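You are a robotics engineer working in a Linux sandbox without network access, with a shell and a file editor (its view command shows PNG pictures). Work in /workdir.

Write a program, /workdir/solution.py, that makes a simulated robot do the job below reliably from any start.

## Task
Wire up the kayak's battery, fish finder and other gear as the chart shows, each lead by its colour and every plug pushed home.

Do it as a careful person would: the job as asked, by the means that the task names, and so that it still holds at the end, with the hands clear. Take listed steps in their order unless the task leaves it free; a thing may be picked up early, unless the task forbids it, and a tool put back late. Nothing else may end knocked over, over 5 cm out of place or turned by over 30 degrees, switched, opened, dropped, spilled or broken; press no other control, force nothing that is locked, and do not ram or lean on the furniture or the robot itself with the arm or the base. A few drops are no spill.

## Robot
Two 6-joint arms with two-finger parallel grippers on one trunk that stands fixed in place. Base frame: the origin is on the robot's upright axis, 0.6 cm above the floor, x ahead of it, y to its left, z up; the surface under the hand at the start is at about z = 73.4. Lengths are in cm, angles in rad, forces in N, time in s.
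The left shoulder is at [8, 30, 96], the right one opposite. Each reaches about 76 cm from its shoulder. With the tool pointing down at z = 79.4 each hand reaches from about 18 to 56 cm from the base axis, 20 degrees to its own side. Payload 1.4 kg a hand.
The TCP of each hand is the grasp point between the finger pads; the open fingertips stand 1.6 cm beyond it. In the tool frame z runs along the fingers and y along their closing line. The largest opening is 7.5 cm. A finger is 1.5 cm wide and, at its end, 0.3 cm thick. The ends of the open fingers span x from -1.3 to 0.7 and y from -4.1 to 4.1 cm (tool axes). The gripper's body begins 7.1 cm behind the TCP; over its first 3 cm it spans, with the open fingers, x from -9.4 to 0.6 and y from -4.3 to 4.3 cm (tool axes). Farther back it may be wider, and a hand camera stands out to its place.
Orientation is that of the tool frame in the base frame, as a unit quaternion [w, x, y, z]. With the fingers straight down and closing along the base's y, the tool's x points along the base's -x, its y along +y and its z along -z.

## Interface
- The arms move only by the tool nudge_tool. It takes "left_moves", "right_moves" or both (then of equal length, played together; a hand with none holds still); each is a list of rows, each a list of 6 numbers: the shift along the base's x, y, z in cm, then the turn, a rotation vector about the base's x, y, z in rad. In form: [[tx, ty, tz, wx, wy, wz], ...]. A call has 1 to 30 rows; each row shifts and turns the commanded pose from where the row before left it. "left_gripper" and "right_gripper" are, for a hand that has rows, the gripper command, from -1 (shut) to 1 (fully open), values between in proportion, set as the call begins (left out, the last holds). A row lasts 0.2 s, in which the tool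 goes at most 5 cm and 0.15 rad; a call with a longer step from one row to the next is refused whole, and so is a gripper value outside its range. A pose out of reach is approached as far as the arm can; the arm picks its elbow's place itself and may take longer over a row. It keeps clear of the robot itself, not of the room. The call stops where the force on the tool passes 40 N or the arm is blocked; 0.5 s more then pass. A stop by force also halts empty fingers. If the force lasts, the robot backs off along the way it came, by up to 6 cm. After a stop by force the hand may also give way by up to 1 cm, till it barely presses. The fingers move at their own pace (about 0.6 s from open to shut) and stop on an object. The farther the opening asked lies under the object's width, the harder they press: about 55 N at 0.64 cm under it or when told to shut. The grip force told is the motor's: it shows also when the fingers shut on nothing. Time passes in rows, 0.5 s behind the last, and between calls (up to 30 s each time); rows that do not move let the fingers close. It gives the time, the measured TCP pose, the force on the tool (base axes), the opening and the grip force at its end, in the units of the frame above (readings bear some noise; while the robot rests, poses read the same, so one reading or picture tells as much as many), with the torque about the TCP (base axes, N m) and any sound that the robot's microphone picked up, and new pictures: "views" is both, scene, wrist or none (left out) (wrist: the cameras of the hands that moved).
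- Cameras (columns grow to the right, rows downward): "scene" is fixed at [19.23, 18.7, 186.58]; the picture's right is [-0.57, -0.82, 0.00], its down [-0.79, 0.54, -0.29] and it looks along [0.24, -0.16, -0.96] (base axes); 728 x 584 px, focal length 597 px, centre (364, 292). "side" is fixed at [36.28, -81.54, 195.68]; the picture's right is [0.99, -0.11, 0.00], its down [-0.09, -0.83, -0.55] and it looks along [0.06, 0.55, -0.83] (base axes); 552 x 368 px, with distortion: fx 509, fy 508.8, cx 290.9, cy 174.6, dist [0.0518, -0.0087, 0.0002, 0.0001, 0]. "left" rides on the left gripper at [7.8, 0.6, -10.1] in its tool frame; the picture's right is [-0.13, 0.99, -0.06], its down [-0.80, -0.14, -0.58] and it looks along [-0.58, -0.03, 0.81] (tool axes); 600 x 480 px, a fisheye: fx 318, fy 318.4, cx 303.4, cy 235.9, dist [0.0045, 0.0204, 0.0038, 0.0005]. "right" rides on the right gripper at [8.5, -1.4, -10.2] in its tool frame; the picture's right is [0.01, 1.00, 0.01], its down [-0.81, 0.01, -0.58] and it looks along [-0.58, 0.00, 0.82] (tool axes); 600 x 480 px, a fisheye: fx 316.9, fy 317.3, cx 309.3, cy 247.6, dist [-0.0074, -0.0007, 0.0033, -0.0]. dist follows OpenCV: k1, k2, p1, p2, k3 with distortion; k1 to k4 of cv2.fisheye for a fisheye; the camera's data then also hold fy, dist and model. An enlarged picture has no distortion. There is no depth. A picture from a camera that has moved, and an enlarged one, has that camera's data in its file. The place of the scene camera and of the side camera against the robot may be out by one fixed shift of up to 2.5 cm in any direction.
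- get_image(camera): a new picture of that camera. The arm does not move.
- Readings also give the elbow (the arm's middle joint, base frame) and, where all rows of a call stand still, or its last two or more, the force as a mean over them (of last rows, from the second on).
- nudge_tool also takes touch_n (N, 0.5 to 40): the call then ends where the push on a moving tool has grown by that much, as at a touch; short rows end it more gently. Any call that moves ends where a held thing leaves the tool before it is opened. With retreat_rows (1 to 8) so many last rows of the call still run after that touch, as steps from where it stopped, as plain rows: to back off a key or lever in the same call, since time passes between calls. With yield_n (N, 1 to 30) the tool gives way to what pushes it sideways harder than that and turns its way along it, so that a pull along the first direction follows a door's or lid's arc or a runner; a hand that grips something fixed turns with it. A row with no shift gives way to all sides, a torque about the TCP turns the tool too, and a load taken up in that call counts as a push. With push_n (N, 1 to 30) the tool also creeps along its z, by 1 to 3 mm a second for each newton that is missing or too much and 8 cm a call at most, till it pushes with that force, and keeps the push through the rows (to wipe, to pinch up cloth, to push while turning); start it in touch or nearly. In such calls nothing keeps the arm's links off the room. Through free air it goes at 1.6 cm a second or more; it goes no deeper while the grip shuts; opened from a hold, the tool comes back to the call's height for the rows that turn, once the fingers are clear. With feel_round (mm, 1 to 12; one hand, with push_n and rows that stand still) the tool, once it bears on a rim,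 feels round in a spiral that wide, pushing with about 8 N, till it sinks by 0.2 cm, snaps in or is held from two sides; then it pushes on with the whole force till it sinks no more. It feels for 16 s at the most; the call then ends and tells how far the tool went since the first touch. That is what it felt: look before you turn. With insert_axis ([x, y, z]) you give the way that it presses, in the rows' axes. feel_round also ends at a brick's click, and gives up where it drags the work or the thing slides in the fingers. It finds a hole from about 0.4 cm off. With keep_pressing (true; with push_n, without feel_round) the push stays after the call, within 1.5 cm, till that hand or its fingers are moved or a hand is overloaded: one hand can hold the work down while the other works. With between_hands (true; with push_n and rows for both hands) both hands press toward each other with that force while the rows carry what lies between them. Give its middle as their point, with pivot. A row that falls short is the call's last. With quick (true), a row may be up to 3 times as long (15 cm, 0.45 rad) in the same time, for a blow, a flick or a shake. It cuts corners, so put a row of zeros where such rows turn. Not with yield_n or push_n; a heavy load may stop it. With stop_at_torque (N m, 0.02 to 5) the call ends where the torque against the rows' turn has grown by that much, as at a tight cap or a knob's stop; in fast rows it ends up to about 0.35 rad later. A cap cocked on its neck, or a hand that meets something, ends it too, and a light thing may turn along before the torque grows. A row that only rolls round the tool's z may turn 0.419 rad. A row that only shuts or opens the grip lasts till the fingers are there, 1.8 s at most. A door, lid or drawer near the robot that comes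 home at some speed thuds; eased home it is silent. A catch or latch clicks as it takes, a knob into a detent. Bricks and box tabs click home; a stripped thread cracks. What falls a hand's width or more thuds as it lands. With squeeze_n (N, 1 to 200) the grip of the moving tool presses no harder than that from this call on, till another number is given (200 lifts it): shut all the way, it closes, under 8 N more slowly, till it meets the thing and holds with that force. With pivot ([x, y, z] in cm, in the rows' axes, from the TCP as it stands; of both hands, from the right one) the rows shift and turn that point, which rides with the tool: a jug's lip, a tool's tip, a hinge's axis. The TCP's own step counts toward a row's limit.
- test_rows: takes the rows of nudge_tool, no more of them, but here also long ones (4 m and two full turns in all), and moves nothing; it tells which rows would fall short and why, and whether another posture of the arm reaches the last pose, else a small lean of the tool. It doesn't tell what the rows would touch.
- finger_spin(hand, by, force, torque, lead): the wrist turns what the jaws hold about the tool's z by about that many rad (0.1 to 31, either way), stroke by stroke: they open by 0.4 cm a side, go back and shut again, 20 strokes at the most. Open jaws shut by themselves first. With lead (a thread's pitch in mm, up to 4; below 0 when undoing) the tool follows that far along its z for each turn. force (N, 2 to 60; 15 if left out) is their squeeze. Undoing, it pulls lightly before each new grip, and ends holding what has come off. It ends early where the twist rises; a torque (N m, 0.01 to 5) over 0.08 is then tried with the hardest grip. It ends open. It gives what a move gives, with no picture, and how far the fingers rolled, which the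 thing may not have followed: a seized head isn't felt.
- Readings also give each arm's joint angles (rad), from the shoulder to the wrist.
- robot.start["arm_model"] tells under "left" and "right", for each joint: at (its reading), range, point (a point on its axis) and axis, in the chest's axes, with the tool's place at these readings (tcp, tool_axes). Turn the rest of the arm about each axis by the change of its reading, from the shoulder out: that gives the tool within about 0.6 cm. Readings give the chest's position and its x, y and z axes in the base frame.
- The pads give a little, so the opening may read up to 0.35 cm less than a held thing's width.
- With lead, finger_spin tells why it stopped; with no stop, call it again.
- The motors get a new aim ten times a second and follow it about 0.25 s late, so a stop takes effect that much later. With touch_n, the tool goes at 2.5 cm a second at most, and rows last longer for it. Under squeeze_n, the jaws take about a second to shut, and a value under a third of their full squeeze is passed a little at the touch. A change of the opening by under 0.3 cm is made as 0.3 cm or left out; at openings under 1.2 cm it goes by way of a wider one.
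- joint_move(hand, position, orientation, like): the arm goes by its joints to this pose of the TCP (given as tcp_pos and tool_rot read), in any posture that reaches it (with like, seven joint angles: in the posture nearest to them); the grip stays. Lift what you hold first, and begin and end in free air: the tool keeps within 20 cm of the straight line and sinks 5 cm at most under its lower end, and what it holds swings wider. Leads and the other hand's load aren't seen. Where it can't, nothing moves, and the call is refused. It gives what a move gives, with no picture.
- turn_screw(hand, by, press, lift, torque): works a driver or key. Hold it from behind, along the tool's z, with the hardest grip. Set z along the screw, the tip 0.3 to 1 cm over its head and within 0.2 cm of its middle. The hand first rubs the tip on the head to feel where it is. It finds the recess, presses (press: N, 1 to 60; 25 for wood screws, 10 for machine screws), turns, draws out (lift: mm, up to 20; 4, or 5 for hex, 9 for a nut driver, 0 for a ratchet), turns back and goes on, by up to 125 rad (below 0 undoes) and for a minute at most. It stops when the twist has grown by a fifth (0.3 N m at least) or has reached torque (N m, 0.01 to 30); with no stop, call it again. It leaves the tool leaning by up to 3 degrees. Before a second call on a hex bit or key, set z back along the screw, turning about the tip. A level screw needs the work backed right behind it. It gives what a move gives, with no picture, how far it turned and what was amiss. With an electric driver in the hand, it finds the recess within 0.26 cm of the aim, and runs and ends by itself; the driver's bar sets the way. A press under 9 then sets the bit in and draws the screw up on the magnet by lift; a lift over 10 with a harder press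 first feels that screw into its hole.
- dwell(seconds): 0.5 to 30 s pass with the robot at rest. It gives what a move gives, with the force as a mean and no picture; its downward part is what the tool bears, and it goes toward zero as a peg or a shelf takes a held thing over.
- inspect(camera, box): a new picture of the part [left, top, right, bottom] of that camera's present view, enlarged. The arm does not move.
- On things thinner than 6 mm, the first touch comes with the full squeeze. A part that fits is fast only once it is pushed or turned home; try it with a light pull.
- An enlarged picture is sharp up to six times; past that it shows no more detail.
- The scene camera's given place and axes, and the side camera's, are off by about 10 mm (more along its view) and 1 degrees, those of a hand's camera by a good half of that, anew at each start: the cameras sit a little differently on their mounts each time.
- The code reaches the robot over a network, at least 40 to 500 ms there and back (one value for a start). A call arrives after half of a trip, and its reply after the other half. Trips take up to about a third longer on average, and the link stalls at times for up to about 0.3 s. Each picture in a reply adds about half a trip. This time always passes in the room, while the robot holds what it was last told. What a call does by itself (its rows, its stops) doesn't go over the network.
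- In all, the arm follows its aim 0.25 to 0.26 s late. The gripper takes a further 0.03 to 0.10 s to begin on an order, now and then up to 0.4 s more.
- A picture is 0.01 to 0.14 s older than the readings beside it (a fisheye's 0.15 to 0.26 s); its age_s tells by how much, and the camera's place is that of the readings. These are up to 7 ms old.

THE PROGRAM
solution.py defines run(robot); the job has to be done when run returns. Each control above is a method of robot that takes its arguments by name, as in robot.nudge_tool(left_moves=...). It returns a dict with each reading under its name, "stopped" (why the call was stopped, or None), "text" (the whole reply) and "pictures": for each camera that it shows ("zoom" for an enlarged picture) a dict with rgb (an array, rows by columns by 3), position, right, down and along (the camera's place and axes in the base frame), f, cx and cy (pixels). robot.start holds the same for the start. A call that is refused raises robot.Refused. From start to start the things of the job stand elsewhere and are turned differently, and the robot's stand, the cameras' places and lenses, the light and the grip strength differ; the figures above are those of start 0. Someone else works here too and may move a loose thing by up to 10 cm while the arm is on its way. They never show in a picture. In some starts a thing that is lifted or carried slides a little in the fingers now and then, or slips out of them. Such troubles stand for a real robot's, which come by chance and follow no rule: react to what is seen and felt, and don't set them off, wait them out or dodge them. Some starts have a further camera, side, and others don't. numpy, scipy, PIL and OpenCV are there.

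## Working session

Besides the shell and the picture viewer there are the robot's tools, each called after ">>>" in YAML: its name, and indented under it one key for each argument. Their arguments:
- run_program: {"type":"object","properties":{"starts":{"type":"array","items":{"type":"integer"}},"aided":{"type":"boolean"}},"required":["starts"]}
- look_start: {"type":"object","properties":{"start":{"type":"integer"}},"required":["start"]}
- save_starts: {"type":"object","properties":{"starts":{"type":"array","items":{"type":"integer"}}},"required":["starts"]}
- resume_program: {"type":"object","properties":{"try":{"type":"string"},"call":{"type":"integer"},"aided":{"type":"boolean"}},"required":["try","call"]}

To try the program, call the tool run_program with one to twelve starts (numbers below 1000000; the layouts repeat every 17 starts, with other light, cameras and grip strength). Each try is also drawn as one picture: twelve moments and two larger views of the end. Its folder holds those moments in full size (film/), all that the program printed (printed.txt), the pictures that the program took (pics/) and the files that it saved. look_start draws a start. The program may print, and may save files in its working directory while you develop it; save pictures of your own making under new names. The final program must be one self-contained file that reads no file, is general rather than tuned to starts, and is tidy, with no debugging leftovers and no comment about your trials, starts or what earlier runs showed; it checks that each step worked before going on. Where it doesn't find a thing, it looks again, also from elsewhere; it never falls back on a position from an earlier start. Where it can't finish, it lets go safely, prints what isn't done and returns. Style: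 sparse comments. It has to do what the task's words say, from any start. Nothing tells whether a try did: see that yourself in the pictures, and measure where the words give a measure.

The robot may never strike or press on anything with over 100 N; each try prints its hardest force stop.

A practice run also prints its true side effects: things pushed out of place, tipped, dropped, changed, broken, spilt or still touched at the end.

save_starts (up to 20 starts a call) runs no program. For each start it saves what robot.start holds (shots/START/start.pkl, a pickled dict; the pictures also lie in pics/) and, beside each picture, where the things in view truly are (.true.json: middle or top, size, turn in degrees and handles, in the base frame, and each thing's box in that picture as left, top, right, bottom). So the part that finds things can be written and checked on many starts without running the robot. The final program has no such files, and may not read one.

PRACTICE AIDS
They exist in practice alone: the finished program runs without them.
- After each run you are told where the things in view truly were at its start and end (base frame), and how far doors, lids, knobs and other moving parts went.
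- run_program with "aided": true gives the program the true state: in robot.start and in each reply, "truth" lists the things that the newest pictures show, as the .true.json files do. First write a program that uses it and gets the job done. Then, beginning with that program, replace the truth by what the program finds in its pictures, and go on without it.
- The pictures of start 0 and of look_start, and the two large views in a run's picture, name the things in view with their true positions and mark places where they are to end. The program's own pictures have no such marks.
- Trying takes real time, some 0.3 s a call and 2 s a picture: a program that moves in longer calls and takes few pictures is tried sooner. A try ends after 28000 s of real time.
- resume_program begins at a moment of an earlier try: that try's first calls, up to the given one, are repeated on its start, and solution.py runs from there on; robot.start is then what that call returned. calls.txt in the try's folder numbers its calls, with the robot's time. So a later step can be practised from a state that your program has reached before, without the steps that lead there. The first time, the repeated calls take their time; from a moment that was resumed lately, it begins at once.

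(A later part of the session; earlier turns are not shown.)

```bash
cd /workdir && cat src/p1*.py
```

```text
"""Wires the kayak's gear as its chart shows. Lengths are in cm, in the base frame."""
import itertools
from contextlib import suppress

import cv2
import numpy as np
from scipy import ndimage, sparse
from scipy.optimize import least_squares
from scipy.sparse.csgraph import connected_components
from scipy.spatial.transform import Rotation

UP = np.array([0.0, 0.0, 1.0])
JOINTS = [0, 1, 3, 4, 5, 6]
JOINT_PLAY = np.radians([0.26, 0.42, 0.48, 0.36, 0.29, 0.24])
JOINT_BACKLASH = np.radians([0.14, 0, 0, 0, 0.04, 0])
JOINT_STIFFNESS = np.array([80.0, 80, 80, 10, 10, 10])
JOINT_FLEX = np.radians([0.045, 0.045, 0.04, 0.22, 0.22, 0.22])
MOST_LAG = 0.46  # rad; an arm counts as blocked when a joint lags little more than this
LEAST_ELBOW = 0.5  # rad; a straighter elbow may fold the wrong way
FINGER_END = [(1.6, 0.22, -0.8, 0.45), (0.3, 0.6, -1.25, 0.25), (-1.2, 1.0, -2.9, 0)]  # z, thickness, x from and to
CALIBRATION_SPREAD = np.r_[np.radians([1.3, 0.4, 0.3, 2.5, 1.3, 2.5]), [0.4] * 3, [0.009] * 3]


class Trouble(Exception):
    """A step did not work."""


# ---------------------------------------------------------------- geometry

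def norm(v):
    return np.linalg.norm(v, axis=-1)


def unit(v):
    v = np.asarray(v, float)
    return v / (np.linalg.norm(v, axis=-1, keepdims=True) + 1e-12)


def turn(vector):
    return cv2.Rodrigues(np.asarray(vector, float))[0]


def turn_vector(matrix):
    return Rotation.from_matrix(matrix).as_rotvec()


def skew(v):
    return np.cross(np.eye(3), v[..., None, :])


def frame(position, axes):
    pose = np.eye(4)
    pose[:3, :3], pose[:3, 3] = axes, position
    return pose


def place(pose, points):
    return np.asarray(points, float) @ pose[:3, :3].T + pose[:3, 3]


def shifted(pose, shift):
    return frame(pose[:3, 3] + shift, pose[:3, :3])


def step_between(a, b):
    return np.r_[b[:3, 3] - a[:3, 3], turn_vector(b[:3, :3] @ a[:3, :3].T)]


def stepped(pose, step):
    return frame(pose[:3, 3] + step[:3], turn(step[3:]) @ pose[:3, :3])


def heading(yaw, rise=0.0):
    yaw, rise = np.radians([yaw, rise])
    return np.array([np.cos(yaw) * np.cos(rise), np.sin(yaw) * np.cos(rise), np.sin(rise)])


def yaw_of(v):
    return np.degrees(np.arctan2(v[1], v[0]))


def rise_of(v):
    return np.degrees(np.arcsin(np.clip(unit(v)[2], -1, 1)))


def tool_pose(position, yaw, lean):
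    """Fingers down, leant forward by lean and headed along yaw (degrees)."""
    axes = turn(UP * np.radians(yaw)) @ turn([0, -np.radians(lean), 0]) @ np.diag([-1.0, 1, -1])
    return frame(position, axes)


def meeting_point(origins, directions, weights=1.0):
    across = np.eye(3) - directions[:, :, None] * directions[:, None]
    across = across * np.reshape(weights, (-1, 1, 1))
    return np.linalg.lstsq(across.sum(0), np.einsum('nij,nj->i', across, origins), rcond=None)[0]


def finger_points(opening):
    """Points on the outside of either finger, from its tip up, in the tool frame."""
    outline = [(0.5, 1.6, 0.3), (-0.5, 1.6, 0.3), (0.6, 0.3, 0.6), (-1.5, 0.3, 0.6), (0.6, -1.5, 1.2), (-3, -1.5, 0.9),
               (0.6, -3.5, 1.9), (-5, -3.4, 1.2), (-7.3, -4.7, 1.5), (-8.3, -5, 1.8), (-9.2, -5.3, 2), (0.6, -6, 2.7),
               (-4, -6, 2.7)]
    return np.array([[(x, way * (opening / 2 + y), z) for x, z, thick in outline for y in (0, thick)]
                     for way in (1, -1)])


def camera_pose(picture):
    axes = np.c_[picture['right'], picture['down'], picture['along']]
    return frame(picture['position'], Rotation.from_matrix(axes).as_matrix())


class View:
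    """A picture with its lens and its best known pose."""

    def __init__(self, picture, arm=None):
        self.rgb = np.ascontiguousarray(picture['rgb'], np.uint8)
        self.size = np.array(self.rgb.shape[1::-1])
        self.focal = np.array([picture['f'], picture.get('fy', picture['f'])])
        self.centre = np.array([picture['cx'], picture['cy']]) - 0.5
        self.fisheye = picture.get('model') == 'fisheye'
        self.dist = np.asarray(picture.get('dist', [0, 0]), float)[:4 if self.fisheye else 2]
        self.pose = camera_pose(picture)
        self.blurred = {}
        self.fingers = np.zeros(self.rgb.shape[:2], np.uint8)
        self.arm = arm
        if arm:
            self.joints = arm.nearest_joints(self.pose @ np.linalg.inv(arm.mount), arm.joints) - arm.slack
            self.pose = arm.camera_at(self.joints)
            for finger in place(arm.pose_at(self.joints), finger_points(arm.opening)):
                cv2.fillConvexPoly(self.fingers, cv2.convexHull(self.project(finger).clip(-9999, 9999).astype(np.int32)), 1)

    @property
    def origin(self):
        return self.pose[:3, 3]

    @property
    def grey(self):
        return cv2.cvtColor(self.rgb, cv2.COLOR_RGB2GRAY)

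    def logs(self, blur):
        """The picture's logarithm, blurred by about so many pixels."""
        level = round(3 * np.log(max(blur, 0.5)))
        if level not in self.blurred:
            self.blurred[level] = np.log(cv2.GaussianBlur(self.rgb.astype(np.float32), (0, 0), np.exp(level / 3)) + 10)
        return self.blurred[level]

    def _stretch(self, r):
        return 1 + sum(k * r ** (2 * i + 2) for i, k in enumerate(self.dist))

    def project(self, points):
        local = (np.asarray(points, float) - self.origin) @ self.pose[:3, :3]
        off = norm(local[..., :2]) + 1e-12
        r = np.arctan2(off, local[..., 2]) if self.fisheye else off / np.maximum(local[..., 2], 1e-3)
        r = r * self._stretch(np.minimum(r, 1.3))
        return local[..., :2] * (r / off)[..., None] * self.focal + self.centre

    def rays(self, pixels):
        flat = (np.asarray(pixels, float) - self.centre) / self.focal
        r = seen = norm(flat) + 1e-12
        for _ in range(10):
            r = seen / self._stretch(r)
        if self.fisheye:
            r = np.tan(np.minimum(r, 1.5))
        local = np.concatenate([flat * (r / seen)[..., None], np.ones(r.shape + (1,))], -1)
        return unit(local) @ self.pose[:3, :3].T

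    def on_level(self, pixels, z):
        rays = self.rays(pixels)
        return self.origin + rays * ((z - self.origin[2]) / np.minimum(rays[..., 2:], -1e-3))

    def shows(self, points, margin=0):
        pixels = self.project(points)
        column, row = np.moveaxis(pixels.clip(0, self.size - 1).astype(int), -1, 0)
        return np.all((pixels >= margin) & (pixels < self.size - 1 - margin), -1) & (self.fingers[row, column] == 0)

    def pixels_per_cm(self, point):
        across = unit(np.cross(point - self.origin, self.pose[:3, 2] + 1e-6))
        return norm(self.project(point + 0.1 * across) - self.project(point)) * 10

    def sample(self, points, image=None):
        pixels = self.project(points).astype(np.float32)
        return cv2.remap(self.rgb if image is None else image, pixels, None, cv2.INTER_LINEAR,
                         borderMode=cv2.BORDER_REPLICATE)


# ---------------------------------------------------------------- arms

class Arm:
    """One arm's kinematics. Joint angles are those the motors read; poses are true unless named read."""

    def __init__(self, start, name):
        model = start['arm_model'][name]
        chest = frame(start['chest position'], np.array(start['chest axes']).T)
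        self.name = name
        self.side = 1 if name == 'left' else -1
        self.home = np.array(model['at'])[JOINTS]
        self.limits = np.array(model['range'])[JOINTS].T
        self.limits[0, 2] = LEAST_ELBOW
        self.points = place(chest, model['point'])[JOINTS]
        self.axes = unit(np.array(model['axis'])[JOINTS] @ chest[:3, :3].T)
        self.tool = chest @ frame(model['tcp'], Rotation.from_matrix(np.array(model['tool_axes']).T).as_matrix())
        self.mount = np.linalg.inv(self.tool) @ camera_pose(start['pictures'][name])
        self.errors = np.zeros(12)  # joint offsets, then the camera's shift and turn on its mount
        self.droop = np.zeros(6)  # the middle of the band in which friction holds each joint behind its aim
        self.joints = self.home
        self.read(start, [self.home])
        self.aim, self.aim_known = self.joints, True

    def read(self, reply, course):
        """Takes in a reply's readings. The course of aims that led there tells how the gears' slack lies."""
        w, x, y, z = reply[self.name + '_tool_rot']
        pose = frame(reply[self.name + '_tcp_pos'], Rotation.from_quat([x, y, z, w]).as_matrix())
        motors = self.nearest_joints(pose, np.array(reply[self.name + '_joint angles'])[JOINTS])
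        moved = motors - self.joints
        for aim in course:
            moved = np.where(np.abs(course[-1] - aim) > 2.2 * JOINT_PLAY, course[-1] - aim, moved)
        self.slack = moved.clip(-JOINT_BACKLASH, JOINT_BACKLASH)
        self.joints = motors - self.slack
        self.force = np.array(reply[self.name + '_force'])
        self.opening = reply[self.name + '_grip_width']

    def chain(self, joints):
        """The tool's pose and each joint's point and axis."""
        axes, shift, points, spins = np.eye(3), np.zeros(3), [], []
        for point, axis, angle in zip(self.points, self.axes, joints - self.home):
            points.append(axes @ point + shift)
            spins.append(axes @ axis)
            axes = axes @ turn(axis * angle)
            shift = points[-1] - axes @ point
        return frame(shift, axes) @ self.tool, np.array(points), np.array(spins)

    def jacobian(self, joints, at=None):
        pose, points, spins = self.chain(joints)
        return np.r_[np.cross(spins, (pose[:3, 3] if at is None else at) - points).T, spins.T]

    def nearest_joints(self, read_pose, joints):
        weight = np.array([0.05] * 3 + [1.0] * 3)
        for _ in range(25):
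            pose, points, spins = self.chain(joints)
            miss = step_between(pose, read_pose) * weight
            if np.abs(miss).max() < 2e-5:
                break
            slope = np.c_[np.cross(spins, pose[:3, 3] - points), spins] * weight
            change = np.linalg.solve(slope @ slope.T + 1e-4 * np.eye(6), slope @ miss)
            joints = joints + change / max(1, np.abs(change).max() / 0.5)
        return joints

    def bend(self, joints):
        """How far the links lie from the motors' readings: offsets, and sag under their weight."""
        pose, points, spins = self.chain(joints)
        centres = np.array([points[0], (points[1] + points[2]) / 2, (points[2] + points[3]) / 2,
                            points[4], points[5], points[5] + 4 * pose[:3, 2]])
        weights = np.triu(np.tile([0, 14.4, 9.6, 4.6, 3.9, 5.9], (6, 1)))
        levers = (weights @ centres - weights.sum(1)[:, None] * points) / 100
        torque = np.sum(spins * np.cross(levers, -UP), 1)
        sag = np.array([0, 0.045, 0.04, 0.25, 0, 0]) * torque
        sag[4] = 0.2 * np.tanh(torque[4] / 0.1)
        return self.errors[:6] + np.radians(sag)

    def pose_at(self, joints):
        return self.chain(joints + self.bend(joints))[0]

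    @property
    def pose(self):
        return self.pose_at(self.joints)

    @property
    def camera(self):
        """The camera's pose in the tool frame."""
        return stepped(self.mount, self.errors[6:])

    def camera_at(self, joints):
        return self.pose_at(joints) @ self.camera

    def loading(self, joints, point, direction):
        """The joints' torques per newton that a point of the tool pushes with, and the most that they can push."""
        torques = direction @ self.jacobian(joints, place(self.chain(joints)[0], point))[:3] / 100
        room = np.minimum(MOST_LAG, np.where(torques > 0, self.limits[1] - joints, joints - self.limits[0]) - 0.06)
        return torques, np.min(np.maximum(room, 0.03) * JOINT_STIFFNESS / (np.abs(torques) + 1e-6))

    def joints_for(self, pose, near=None, margin=0.03):
        """The readings at which the tool truly is at this pose, or None if it is out of reach."""
        if near is None:
            bearing = yaw_of(place(pose, [-4.4, 0, -16]) - self.points[0])
            twist = (yaw_of(pose[:3, 1]) - 90 - bearing + 180) % 360 - 180
            near = np.array([np.radians(bearing) * self.axes[0, 2], 0.3, 2.1, 0.3, np.pi / 2,
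                             np.radians(twist) * self.axes[5, 2]])
        links = self.nearest_joints(pose, near)
        if np.abs(self.chain(links)[0] - pose).max() > 0.01:
            return None
        joints = links - self.bend(links)
        return joints if np.all((joints > self.limits[0] + margin) & (joints < self.limits[1] - margin)) else None


# ---------------------------------------------------------------- self-calibration

def feature_tracks(views):
    """Features of the room seen in three views or more: (view, track, ray in the camera) per sighting."""
    sift = cv2.SIFT_create(1500, contrastThreshold=0.02)
    rays, marks = [], []
    for view in views:
        stack = np.array([v.grey for v in views if v.arm is view.arm])
        hand = np.maximum.accumulate(cv2.dilate(view.fingers, np.ones((41, 41))))
        hand |= np.maximum.accumulate(hand, 1) & np.maximum.accumulate(hand[:, ::-1], 1)[:, ::-1]
        room = cv2.erode(np.uint8(np.percentile(stack, 85, axis=0) > 25 + 65 * hand), np.ones((9, 9)))
        points, found = sift.detectAndCompute(view.grey, room)
        if found is None:
            points, found = [], np.zeros((0, 128), np.float32)
        pixels = np.reshape([p.pt for p in points], (-1, 2)) - 0.25
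        rays.append(view.rays(pixels) @ view.pose[:3, :3])
        marks.append(np.sqrt(found / found.sum(1, keepdims=True)))
    first = np.cumsum([0] + [len(r) for r in rays])
    links = [np.zeros((0, 2), int)]
    for a, b in itertools.combinations(range(len(views)), 2):
        if min(len(rays[a]), len(rays[b])) < 20:
            continue
        likeness = marks[a] @ marks[b].T
        i, j = np.arange(len(likeness)), likeness.argmax(1)
        keep, best = likeness.argmax(0)[j] == i, likeness[i, j]
        likeness[i, j] = 0
        keep &= 1 - best < 0.55 * (1 - likeness.max(1))
        keep &= norm(rays[a] - rays[b][j]) > (0.02 if views[a].arm is views[b].arm else 0)
        i, j = i[keep], j[keep]
        if len(i) >= 14:
            flat = [r[:, :2] / r[:, 2:] for r in (rays[a][i], rays[b][j])]
            agree = cv2.findEssentialMat(*flat, np.eye(3), cv2.RANSAC, 0.999, 0.004)[1]
            if agree is not None and agree.sum() >= 14:
                links.append(np.c_[i + first[a], j + first[b]][agree.ravel() > 0])
    links = np.concatenate(links)
    graph = sparse.coo_matrix((np.ones(len(links)), links.T), shape=(first[-1],) * 2)
    track = connected_components(graph, directed=False)[1]
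    seen_in = np.repeat(np.arange(len(views)), np.diff(first))
    spread = np.bincount(np.unique(np.c_[track, seen_in], axis=0)[:, 0])
    keep = ((spread >= 3) & (np.bincount(track) <= spread * 1.2))[track]
    return seen_in[keep], np.unique(track[keep], return_inverse=True)[1], np.concatenate(rays)[keep]


def fingertip_rays(arm, views):
    """The open fingertips in the tool frame, and the rays in the hand's camera along which their dark outlines show."""
    def edges(image, faint):
        slope = np.dstack(np.gradient(cv2.GaussianBlur(np.float32(image), (0, 0), 1.2)))
        return slope / np.hypot(norm(slope), faint)[..., None]

    view = views[0]
    fingers = np.array([[(x, way * (arm.opening / 2 + y), z) for z, thick, *xs in FINGER_END for x in xs for y in (0, thick)]
                        for way in (1, -1)])
    corners = view.project(place(view.pose @ np.linalg.inv(arm.camera), fingers))
    tips, likeness = corners[:, :4].mean(1), []
    for pixels, tip in zip(corners, tips):
        outline = np.ones((147, 147), np.float32)
        cv2.fillConvexPoly(outline, cv2.convexHull(np.int32(3 * (pixels - tip) + 73.5)), 0)
        outline = edges(cv2.resize(outline, (49, 49), interpolation=cv2.INTER_AREA), 0.2)
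        brightest = np.sort([cv2.getRectSubPix(v.grey, (85, 85), tuple(tip)) for v in views], 0)[-3:]
        likeness.append(sum(cv2.matchTemplate(edges(image, 2), outline, cv2.TM_CCORR) for image in brightest))
    shifts = [cv2.minMaxLoc(own + cv2.dilate(other, np.ones((7, 21))))[3] for own, other in (likeness, likeness[::-1])]
    return fingers[:, :4].mean(1), view.rays(tips + shifts - 18) @ view.pose[:3, :3]


def calibrate(arms, views):
    """Bundle adjustment of both arms' joint offsets and camera mounts. Gives the agreeing sightings per arm."""
    seen_in, track, rays = feature_tracks(views)
    if len(track) < 100:
        return [0, 0]
    count, marks = len(views), track.max() + 1
    own = [slice(0, 12) if v.arm is arms[0] else slice(12, 24) for v in views]
    state = np.r_[arms[0].errors, arms[1].errors, np.zeros(6 * count)]
    prior = np.r_[CALIBRATION_SPREAD, CALIBRATION_SPREAD, np.tile([0.06] * 3 + [0.002] * 3, count)] ** -2
    fingertips = []

    def fingertip_misses():
        """How far the cameras' rays pass the fingertips, in units of their scatter, and the slopes of that."""
        misses, slopes = np.zeros((2, 2, 3)), np.zeros((2, 2, 3, len(state)))
        for i, (arm, (tips, seen)) in enumerate(zip(arms, fingertips)):
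            seen, reach = seen @ arm.camera[:3, :3].T, tips - arm.camera[:3, 3]
            misses[i] = np.cross(seen, reach)
            slopes[i, ..., 12 * i + 6:12 * i + 12] = np.concatenate([-skew(seen), skew(reach) @ skew(seen)], 2)
        return misses.mean(1).ravel() / 0.04, slopes.mean(1).reshape(6, -1) / 0.04

    def sightings():
        arms[0].errors, arms[1].errors = state[:12].copy(), state[12:24].copy()
        for view, wobble in zip(views, state[24:].reshape(-1, 6)):
            view.pose = stepped(view.arm.camera_at(view.joints), wobble)
        poses = np.array([v.pose for v in views])[seen_in]
        return poses[:, :3, 3], np.einsum('nij,nj->ni', poses[:, :3, :3], rays)

    def rough_points(origins, directions):
        lead = np.unique(track, return_index=True)[1]
        trials = origins[lead] + directions[lead] * np.geomspace(10, 500, 60)[:, None, None]
        cost = [np.bincount(track, norm(unit(t[track] - origins) - directions)) for t in trials]
        return trials[np.argmin(cost, 0), np.arange(marks)]

    def blocks(values, index):
        return sparse.bsr_matrix((values, index, np.arange(len(index) + 1)),
                                 shape=(3 * len(index), values.shape[2] * (count if index is seen_in else marks)))

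    for k in range(40):
        origins, directions = sightings()
        if k in (0, 8):
            points = rough_points(origins, directions)
        if k == 26:
            fingertips += [fingertip_rays(arm, [v for v in views if v.arm is arm]) for arm in arms]
        reach = norm(points[track] - origins)
        towards = unit(points[track] - origins)
        miss = towards - directions
        weight = 500 / np.hypot(1, norm(miss) / max(0.0015, 0.05 * 0.8 ** k))[:, None, None]
        slope = (np.eye(3) - towards[:, :, None] * towards[:, None]) / reach[:, None, None] * weight
        by_point = blocks(slope, track)
        by_view = blocks(np.concatenate([-slope, skew(directions) * weight], 2), seen_in)
        spread = np.c_[np.zeros((6 * count, 24)), np.eye(6 * count)]
        for i, view in enumerate(views):
            links = view.joints + view.arm.bend(view.joints)
            on_mount = np.kron(np.eye(2), view.arm.chain(links)[0][:3, :3])
            spread[6 * i:6 * i + 6, own[i]] = np.c_[view.arm.jacobian(links, view.origin), on_mount]
        far = np.bincount(track, reach) / np.bincount(track)
        inverse = (by_point.T @ by_point + sparse.diags(np.repeat(10 / far ** 2, 3))).tobsr((3, 3))
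        inverse.data = np.linalg.inv(inverse.data)
        mixed, residual = by_view.T @ by_point, (miss * weight[:, 0]).ravel()
        reduced = (by_view.T @ by_view - mixed @ inverse @ mixed.T).toarray()
        pull = by_view.T @ residual - mixed @ (inverse @ (by_point.T @ residual))
        tip_miss, tip_slope = fingertip_misses()
        change = -np.linalg.solve(spread.T @ reduced @ spread + tip_slope.T @ tip_slope + np.diag(prior),
                                  spread.T @ pull + tip_slope.T @ tip_miss + prior * state)
        moves = -(inverse @ (by_point.T @ residual + mixed.T @ (spread @ change))).reshape(-1, 3)
        points = points + moves / np.maximum(1, norm(moves) / (0.3 * far))[:, None]
        state += change
    sightings()
    agreeing = np.bincount(seen_in[norm(miss) < 0.004], minlength=count)
    return [sum(n for n, v in zip(agreeing, views) if v.arm is arm) for arm in arms]
```

```bash
cd /workdir && cat src/p2*.py src/p3*.py
```

```text
# ---------------------------------------------------------------- moving and looking

def straight_path(arm, joints, goal, pace=3.0):
    """Joint angles along the straight line to a pose, or None if the arm cannot follow it."""
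    start = arm.pose_at(joints)
    step = step_between(start, goal)
    count = max(1, int(np.ceil(max(norm(step[:3]) / pace, norm(step[3:]) / 0.12))))
    path = []
    for k in range(1, count + 1):
        following = arm.joints_for(stepped(start, step * k / count), joints, margin=0.01)
        if following is None or np.abs(following - joints).max() > 0.45:
            return None
        joints = following
        path.append(joints)
    return path


def joint_path(arm, joints, goal):
    step = step_between(arm.chain(joints)[0], arm.chain(goal)[0])
    count = max(1, int(np.ceil(max(np.abs(goal - joints).max() / 0.1, norm(step[:3]) / 2.5))))
    return list(np.linspace(joints, goal, count + 1)[1:])


def rows_between(arm, joints, goal):
    """Joint angles up to a goal, each within one row's step of the last."""
    step = step_between(arm.chain(joints)[0], arm.chain(goal)[0])
    if norm(step[:3]) < 4.8 and norm(step[3:]) < 0.145:
        return [goal]
    middle = (joints + goal) / 2
    return rows_between(arm, joints, middle) + rows_between(arm, middle, goal)


class Rig:
    """The robot's controls, in calibrated terms."""

    def __init__(self, robot):
        self.robot = robot
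        self.arms = [Arm(robot.start, 'left'), Arm(robot.start, 'right')]
        self.sounds = ''

    def other(self, arm):
        return self.arms[arm is self.arms[0]]

    def follow(self, paths, opening=None, **options):
        """Plays {arm: joint path}. Gives the last reply; its 'stopped' tells if a path was cut short."""
        courses = {arm: [arm.aim] for arm in paths}
        for arm, course in courses.items():
            for joints in paths[arm]:
                course += rows_between(arm, course[-1], joints.clip(*arm.limits))
            if opening is not None:
                options[arm.name + '_gripper'] = float(np.clip(opening / 3.75 - 1, -1, 1))
        length = max(len(course) for course in courses.values())
        for course in courses.values():
            course += course[-1:] * (length - len(course))
        for first in range(0, length - 1, 30):
            parts = {arm: course[first:first + 31] for arm, course in courses.items()}
            for arm, part in parts.items():
                poses = [arm.chain(joints)[0] for joints in part]
                options[arm.name + '_moves'] = [step_between(a, b).tolist() for a, b in zip(poses, poses[1:])]
            try:
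                reply = dict(self.robot.nudge_tool(**options))
            except self.robot.Refused as refusal:
                raise Trouble(f'a move was refused: {refusal}')
            self.sounds += reply['text'].partition('heard:')[2].partition('\n')[0]
            if 'short' in reply['text'] and not reply['stopped']:
                reply['stopped'] = 'it fell short'
            for arm, part in parts.items():
                arm.read(reply, part)
                arm.aim = arm.joints + arm.droop if reply['stopped'] else part[-1]
                arm.aim_known &= not reply['stopped']
            if reply['stopped']:
                break
        return reply

    def glide(self, paths, **options):
        """Follows {arm: joint path}, easing out, with each joint's aim ahead by what its friction takes."""
        courses, endings = {}, {}
        for arm, path in paths.items():
            before = path[-2] if len(path) > 1 else arm.joints
            path = [arm.joints] + path[:-1] + [before + (path[-1] - before) * part for part in (0.5, 0.8, 0.95, 1)]
            ways = np.tanh(np.diff(path, axis=0) / 0.001)
            ways[-4:] = np.tanh((path[-1] - before) / 0.001)
            courses[arm], endings[arm] = path[1:] + arm.droop + JOINT_PLAY * ways, (before, ways[-1])
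        reply = self.follow(courses, **options)
        if reply['stopped']:
            raise Trouble('an arm was stopped: ' + reply['stopped'])
        for arm, (before, way) in endings.items():
            if not arm.aim_known:
                arm.aim, arm.aim_known = arm.joints + arm.droop + JOINT_PLAY * way, True
            lag, moved = arm.aim - arm.joints, arm.joints - before
            arm.droop = np.where(moved * way > 0.001, lag - JOINT_PLAY * np.sign(moved),
                                 arm.droop.clip(lag - JOINT_PLAY, lag + JOINT_PLAY)).clip(-0.03, 0.03)
        return reply

    def line(self, arm, goal, pace=3.0, **options):
        path = straight_path(arm, arm.joints, goal, pace)
        if path is None:
            raise Trouble('a pose is out of reach')
        return self.glide({arm: path}, **options)

    def heard(self, sound):
        """Whether a sound was heard since this was last asked."""
        sounds, self.sounds = self.sounds, ''
        return sound in sounds

    def grip(self, arm, opening):
        return self.follow({arm: [arm.aim] * 3}, opening)

    def look(self, arm):
        return View(self.robot.get_image(camera=arm.name)['pictures'][arm.name], arm)

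    def lens(self, arm):
        """A hand's camera as it stands now, without a new picture."""
        view = View(self.robot.start['pictures'][arm.name])
        view.pose = arm.camera_at(arm.joints)
        return view

    def zoom(self, arm, point, radius):
        """An enlarged picture round a point."""
        lens = self.lens(arm)
        half = np.clip(radius * lens.pixels_per_cm(point), 45, lens.size[1] / 2)
        middle = np.clip(lens.project(point), half, lens.size - half)
        box = [int(round(v)) for v in np.r_[middle - half, middle + half]]
        return View(self.robot.inspect(camera=arm.name, box=box)['pictures']['zoom'], arm)


class Thrust:
    """A straight push with a point of the tool, from a pose at which that point about touches."""

    def __init__(self, rig, arm, pose, point, direction):
        self.rig, self.arm, self.pose, self.point, self.direction = rig, arm, pose, point, direction
        self.joints, deeper = (arm.joints_for(shifted(pose, direction * depth), arm.joints, -0.1) for depth in (0, 1))
        if self.joints is None or deeper is None:
            raise Trouble('a push is out of reach')
        self.advance = deeper - self.joints
        self.torques, self.strength = arm.loading(self.joints, point, direction)
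        self.force = self.depth = 0

    def miss(self):
        """Where the point is, from where it is at the pose."""
        pose = self.arm.pose_at(self.arm.joints - JOINT_FLEX * self.torques * self.force)
        return place(pose, self.point) - place(self.pose, self.point)

    def move(self, depth, pace):
        self.force, self.depth = 0, depth
        self.rig.line(self.arm, shifted(self.pose, self.direction * depth), pace)

    def press(self, forces, sway=0):
        """The joints are springs: each aim lies as far beyond its place as its share of the push needs."""
        rest = self.joints + self.advance * self.depth + self.arm.droop + JOINT_PLAY * np.tanh(self.advance / 0.003)
        aims = rest + sway + np.outer(forces, self.torques * (1 / JOINT_STIFFNESS + JOINT_FLEX))
        aims = aims.clip(self.arm.joints - MOST_LAG - 0.02, self.arm.joints + MOST_LAG + 0.02)
        self.force = 0 if self.rig.follow({self.arm: list(aims)})['stopped'] else forces[-1]
        self.depth = self.miss() @ self.direction

    def touch(self):
        """Brings the point to bear lightly. A gap that a push closes makes it rise, so it then starts from nearer."""
        contact = 0
        self.move(-1.3, 0.7)
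        for _ in range(3):
            self.move(contact - 0.6, 0.45)
            self.move(contact, 0.3)
            if norm(self.miss()) > 1.1:
                return False
            self.press([1.5, 3, 3, 3])
            contact = self.depth
            if abs(self.miss()[2]) < 0.14:
                break
        return True

    def rock(self):
        """Rocks the hand a little about the point while it pushes, which frees a plug that binds."""
        slope = self.arm.jacobian(self.joints, place(self.arm.chain(self.joints)[0], self.point))
        swing, tilt = np.linalg.solve(slope, np.c_[np.zeros((2, 3)), [UP, np.cross(UP, self.direction)]].T).T
        for phases in np.linspace(0.05, 1, 20).reshape(5, 4):
            if self.force and 'snap' not in self.rig.sounds:
                circle = 0.05 * np.tanh(3 * np.sin(np.pi * phases)) * np.exp(3j * np.pi * phases)
                self.press([self.force] * 4, np.outer(circle.real, swing) + np.outer(circle.imag, tilt))

    def drive(self, most, rocking=False):
        """Pushes harder and harder until something snaps, then eases off. Gives how far the point went in."""
        first = self.depth
        for force in np.unique(np.minimum([9, 13, 16, 19, 22, 25, 28, 31, 35], min(most, self.strength))):
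            self.press([(self.force + force) / 2] + [force] * 3)
            astray = norm(self.miss() - self.direction * self.depth) > 0.8 or self.depth > first + 1.3
            if astray or not self.force or 'snap' in self.rig.sounds:
                break
        if rocking and not astray:
            self.rock()
        gain = 0 if astray else self.depth - first
        self.press([self.force * 0.6, self.force * 0.3, 0])
        return gain

    def withdraw(self):
        """Draws back and tells whether the point came along. If it is held fast, the arm relaxes again."""
        depth = self.depth
        self.move(depth - 1.5, 0.5)
        free = self.miss() @ self.direction < depth - 0.6
        self.move(-2.4 if free else depth, 0.6)
        return free

# ---------------------------------------------------------------- ports

RING_RADIUS = 0.88


def ring_sightings(view):
    """Rough places of bright rings with a dark inside, ranged by their size."""
    grey = cv2.resize(view.grey, None, fx=2, fy=2, interpolation=cv2.INTER_CUBIC)
    ridges = cv2.morphologyEx(cv2.GaussianBlur(grey, (0, 0), 1), cv2.MORPH_TOPHAT, np.ones((13, 13)))
    found = []
    for level in (70, 45, 28, 16):
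        outlines, tree = cv2.findContours((ridges > level).astype(np.uint8), cv2.RETR_CCOMP, cv2.CHAIN_APPROX_NONE)
        for outline, link in zip(outlines, tree[0] if outlines else []):
            if link[3] < 0 or not 24 < len(outline) < 260:
                continue
            middle, sides, _ = cv2.fitEllipse(outline)
            if min(sides) < 0.35 * max(sides) or abs(cv2.contourArea(outline) / np.prod(sides) - 0.78) > 0.04:
                continue
            ray = view.rays((np.array(middle) - 0.5) / 2)
            point = view.origin + ray * view.pixels_per_cm(view.origin + ray * 30) * 30 * 1.5 / (max(sides) / 2)
            if all(norm(unit(p - view.origin) - ray) > 0.01 for p in found):
                found.append(point)
    return found


def find_rings(views):
    """Places where ring sightings from several views meet."""
    seen = [(k, p) for k, view in enumerate(views) for p in ring_sightings(view)]
    seen = [(k, p) for k, p in seen if 28 < p[0] < 85 and 66 < p[2] < 88]
    if len(seen) < 3:
        return []
    source, guesses = (np.array(column) for column in zip(*seen))
    origins = np.array([views[k].origin for k in source])
    rays, ranges = unit(guesses - origins), norm(guesses - origins)

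    def agreeing(point):
        reach = np.sum((point - origins) * rays, 1)
        return (norm(point - origins - rays * reach[:, None]) < 0.25) & (np.abs(reach / ranges - 1) < 0.22)

    votes = []
    for a, b in itertools.combinations(range(len(seen)), 2):
        if norm(guesses[a] - guesses[b]) < 9 and rays[a] @ rays[b] < 0.985:
            vote = agreeing(meeting_point(origins[[a, b]], rays[[a, b]]))
            if vote[a] and vote[b]:
                votes.append(vote)
    votes, rings = np.reshape(votes, (-1, len(seen))), []
    while len(votes) and votes.sum(1).max() >= 3:
        best = votes[votes.sum(1).argmax()]
        rings.append(meeting_point(origins[best], rays[best]))
        votes = votes & ~best
    return rings


def ring_marks(view, grid, inward, radius):
    """How much of an upright ring a view shows round each point of a grid, 0 to 1."""
    white = view.logs(0.6).min(2)
    marks = 0
    for angle in np.arange(20) * np.pi / 10:
        spoke = np.cross(inward, UP) * np.cos(angle) + UP * np.sin(angle)
        inner, crest, outer = (view.sample(grid + spoke * radius * part, white) for part in (0.6, 1, 1.45))
        marks += np.tanh((crest - np.maximum(inner, outer)) / 0.4).clip(0) / 20
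    return marks * view.shows(grid, 3)


def face_grid(centre, inward, across, heights):
    """Points on an upright face, as a picture seen from its front."""
    right = np.cross(inward, UP)
    return centre + across[None, :, None] * right + heights[:, None, None] * UP


def sight_ring(view, centre, inward, radius, leeway=0.8):
    """Where on its face a view shows a ring: (point, visible share), or None."""
    cell = 0.04
    span = np.arange(-round((leeway + 1.4) / cell), round((leeway + 1.4) / cell) + 1) * cell
    white = cv2.GaussianBlur(view.rgb.min(2).astype(np.float32), (0, 0), max(0.3, 0.02 * view.pixels_per_cm(centre)))
    patch = np.log(view.sample(face_grid(centre, inward, span, span), white) + 12)
    angles = np.linspace(0, 2 * np.pi, 72, endpoint=False)
    spokes = np.c_[np.cos(angles), np.sin(angles)]

    def at(points):
        return cv2.remap(patch, ((points - span[0]) / cell).astype(np.float32), None, cv2.INTER_LINEAR)

    def ridge(middle, r):
        inner, crest, outer = (at(middle + spokes * (r + d)) for d in (-0.24, 0, 0.24))
        return crest - np.maximum(inner, outer)

    steps = np.arange(-leeway, leeway + 0.01, 0.06)
    trials = np.stack(np.meshgrid(steps, steps), -1).reshape(-1, 1, 2)
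    middle = trials[ridge(trials, radius).clip(0, 0.7).sum(1).argmax(), 0]
    radii = radius + np.linspace(-0.22, 0.22, 23)
    strength = ridge(middle, radii[7:-7, None, None]).max(0)
    clear = strength > max(0.2, 0.55 * np.percentile(strength, 90))
    if clear.mean() < 0.2:
        return None
    profile = np.exp(at(middle + spokes * radii[:, None, None]))[:, clear]
    profile = np.maximum(profile - (0.4 * profile.max(0) + 0.6 * profile[[0, -1]].max(0)), 1e-6)
    crest = middle + spokes[clear] * (radii @ profile / profile.sum(0))[:, None]
    fit = least_squares(lambda v: np.r_[norm(crest - v[:2]) - v[2], (v[2] - radius) * (1 if clear.mean() > 0.8 else 9)],
                        np.r_[middle, radius], loss='soft_l1', f_scale=0.02)
    share = np.sum(np.abs(fit.fun[:-1]) < 0.06) / len(spokes)
    if share < 0.2:
        return None
    return face_grid(centre, inward, fit.x[:1], fit.x[1:2])[0, 0], share
```

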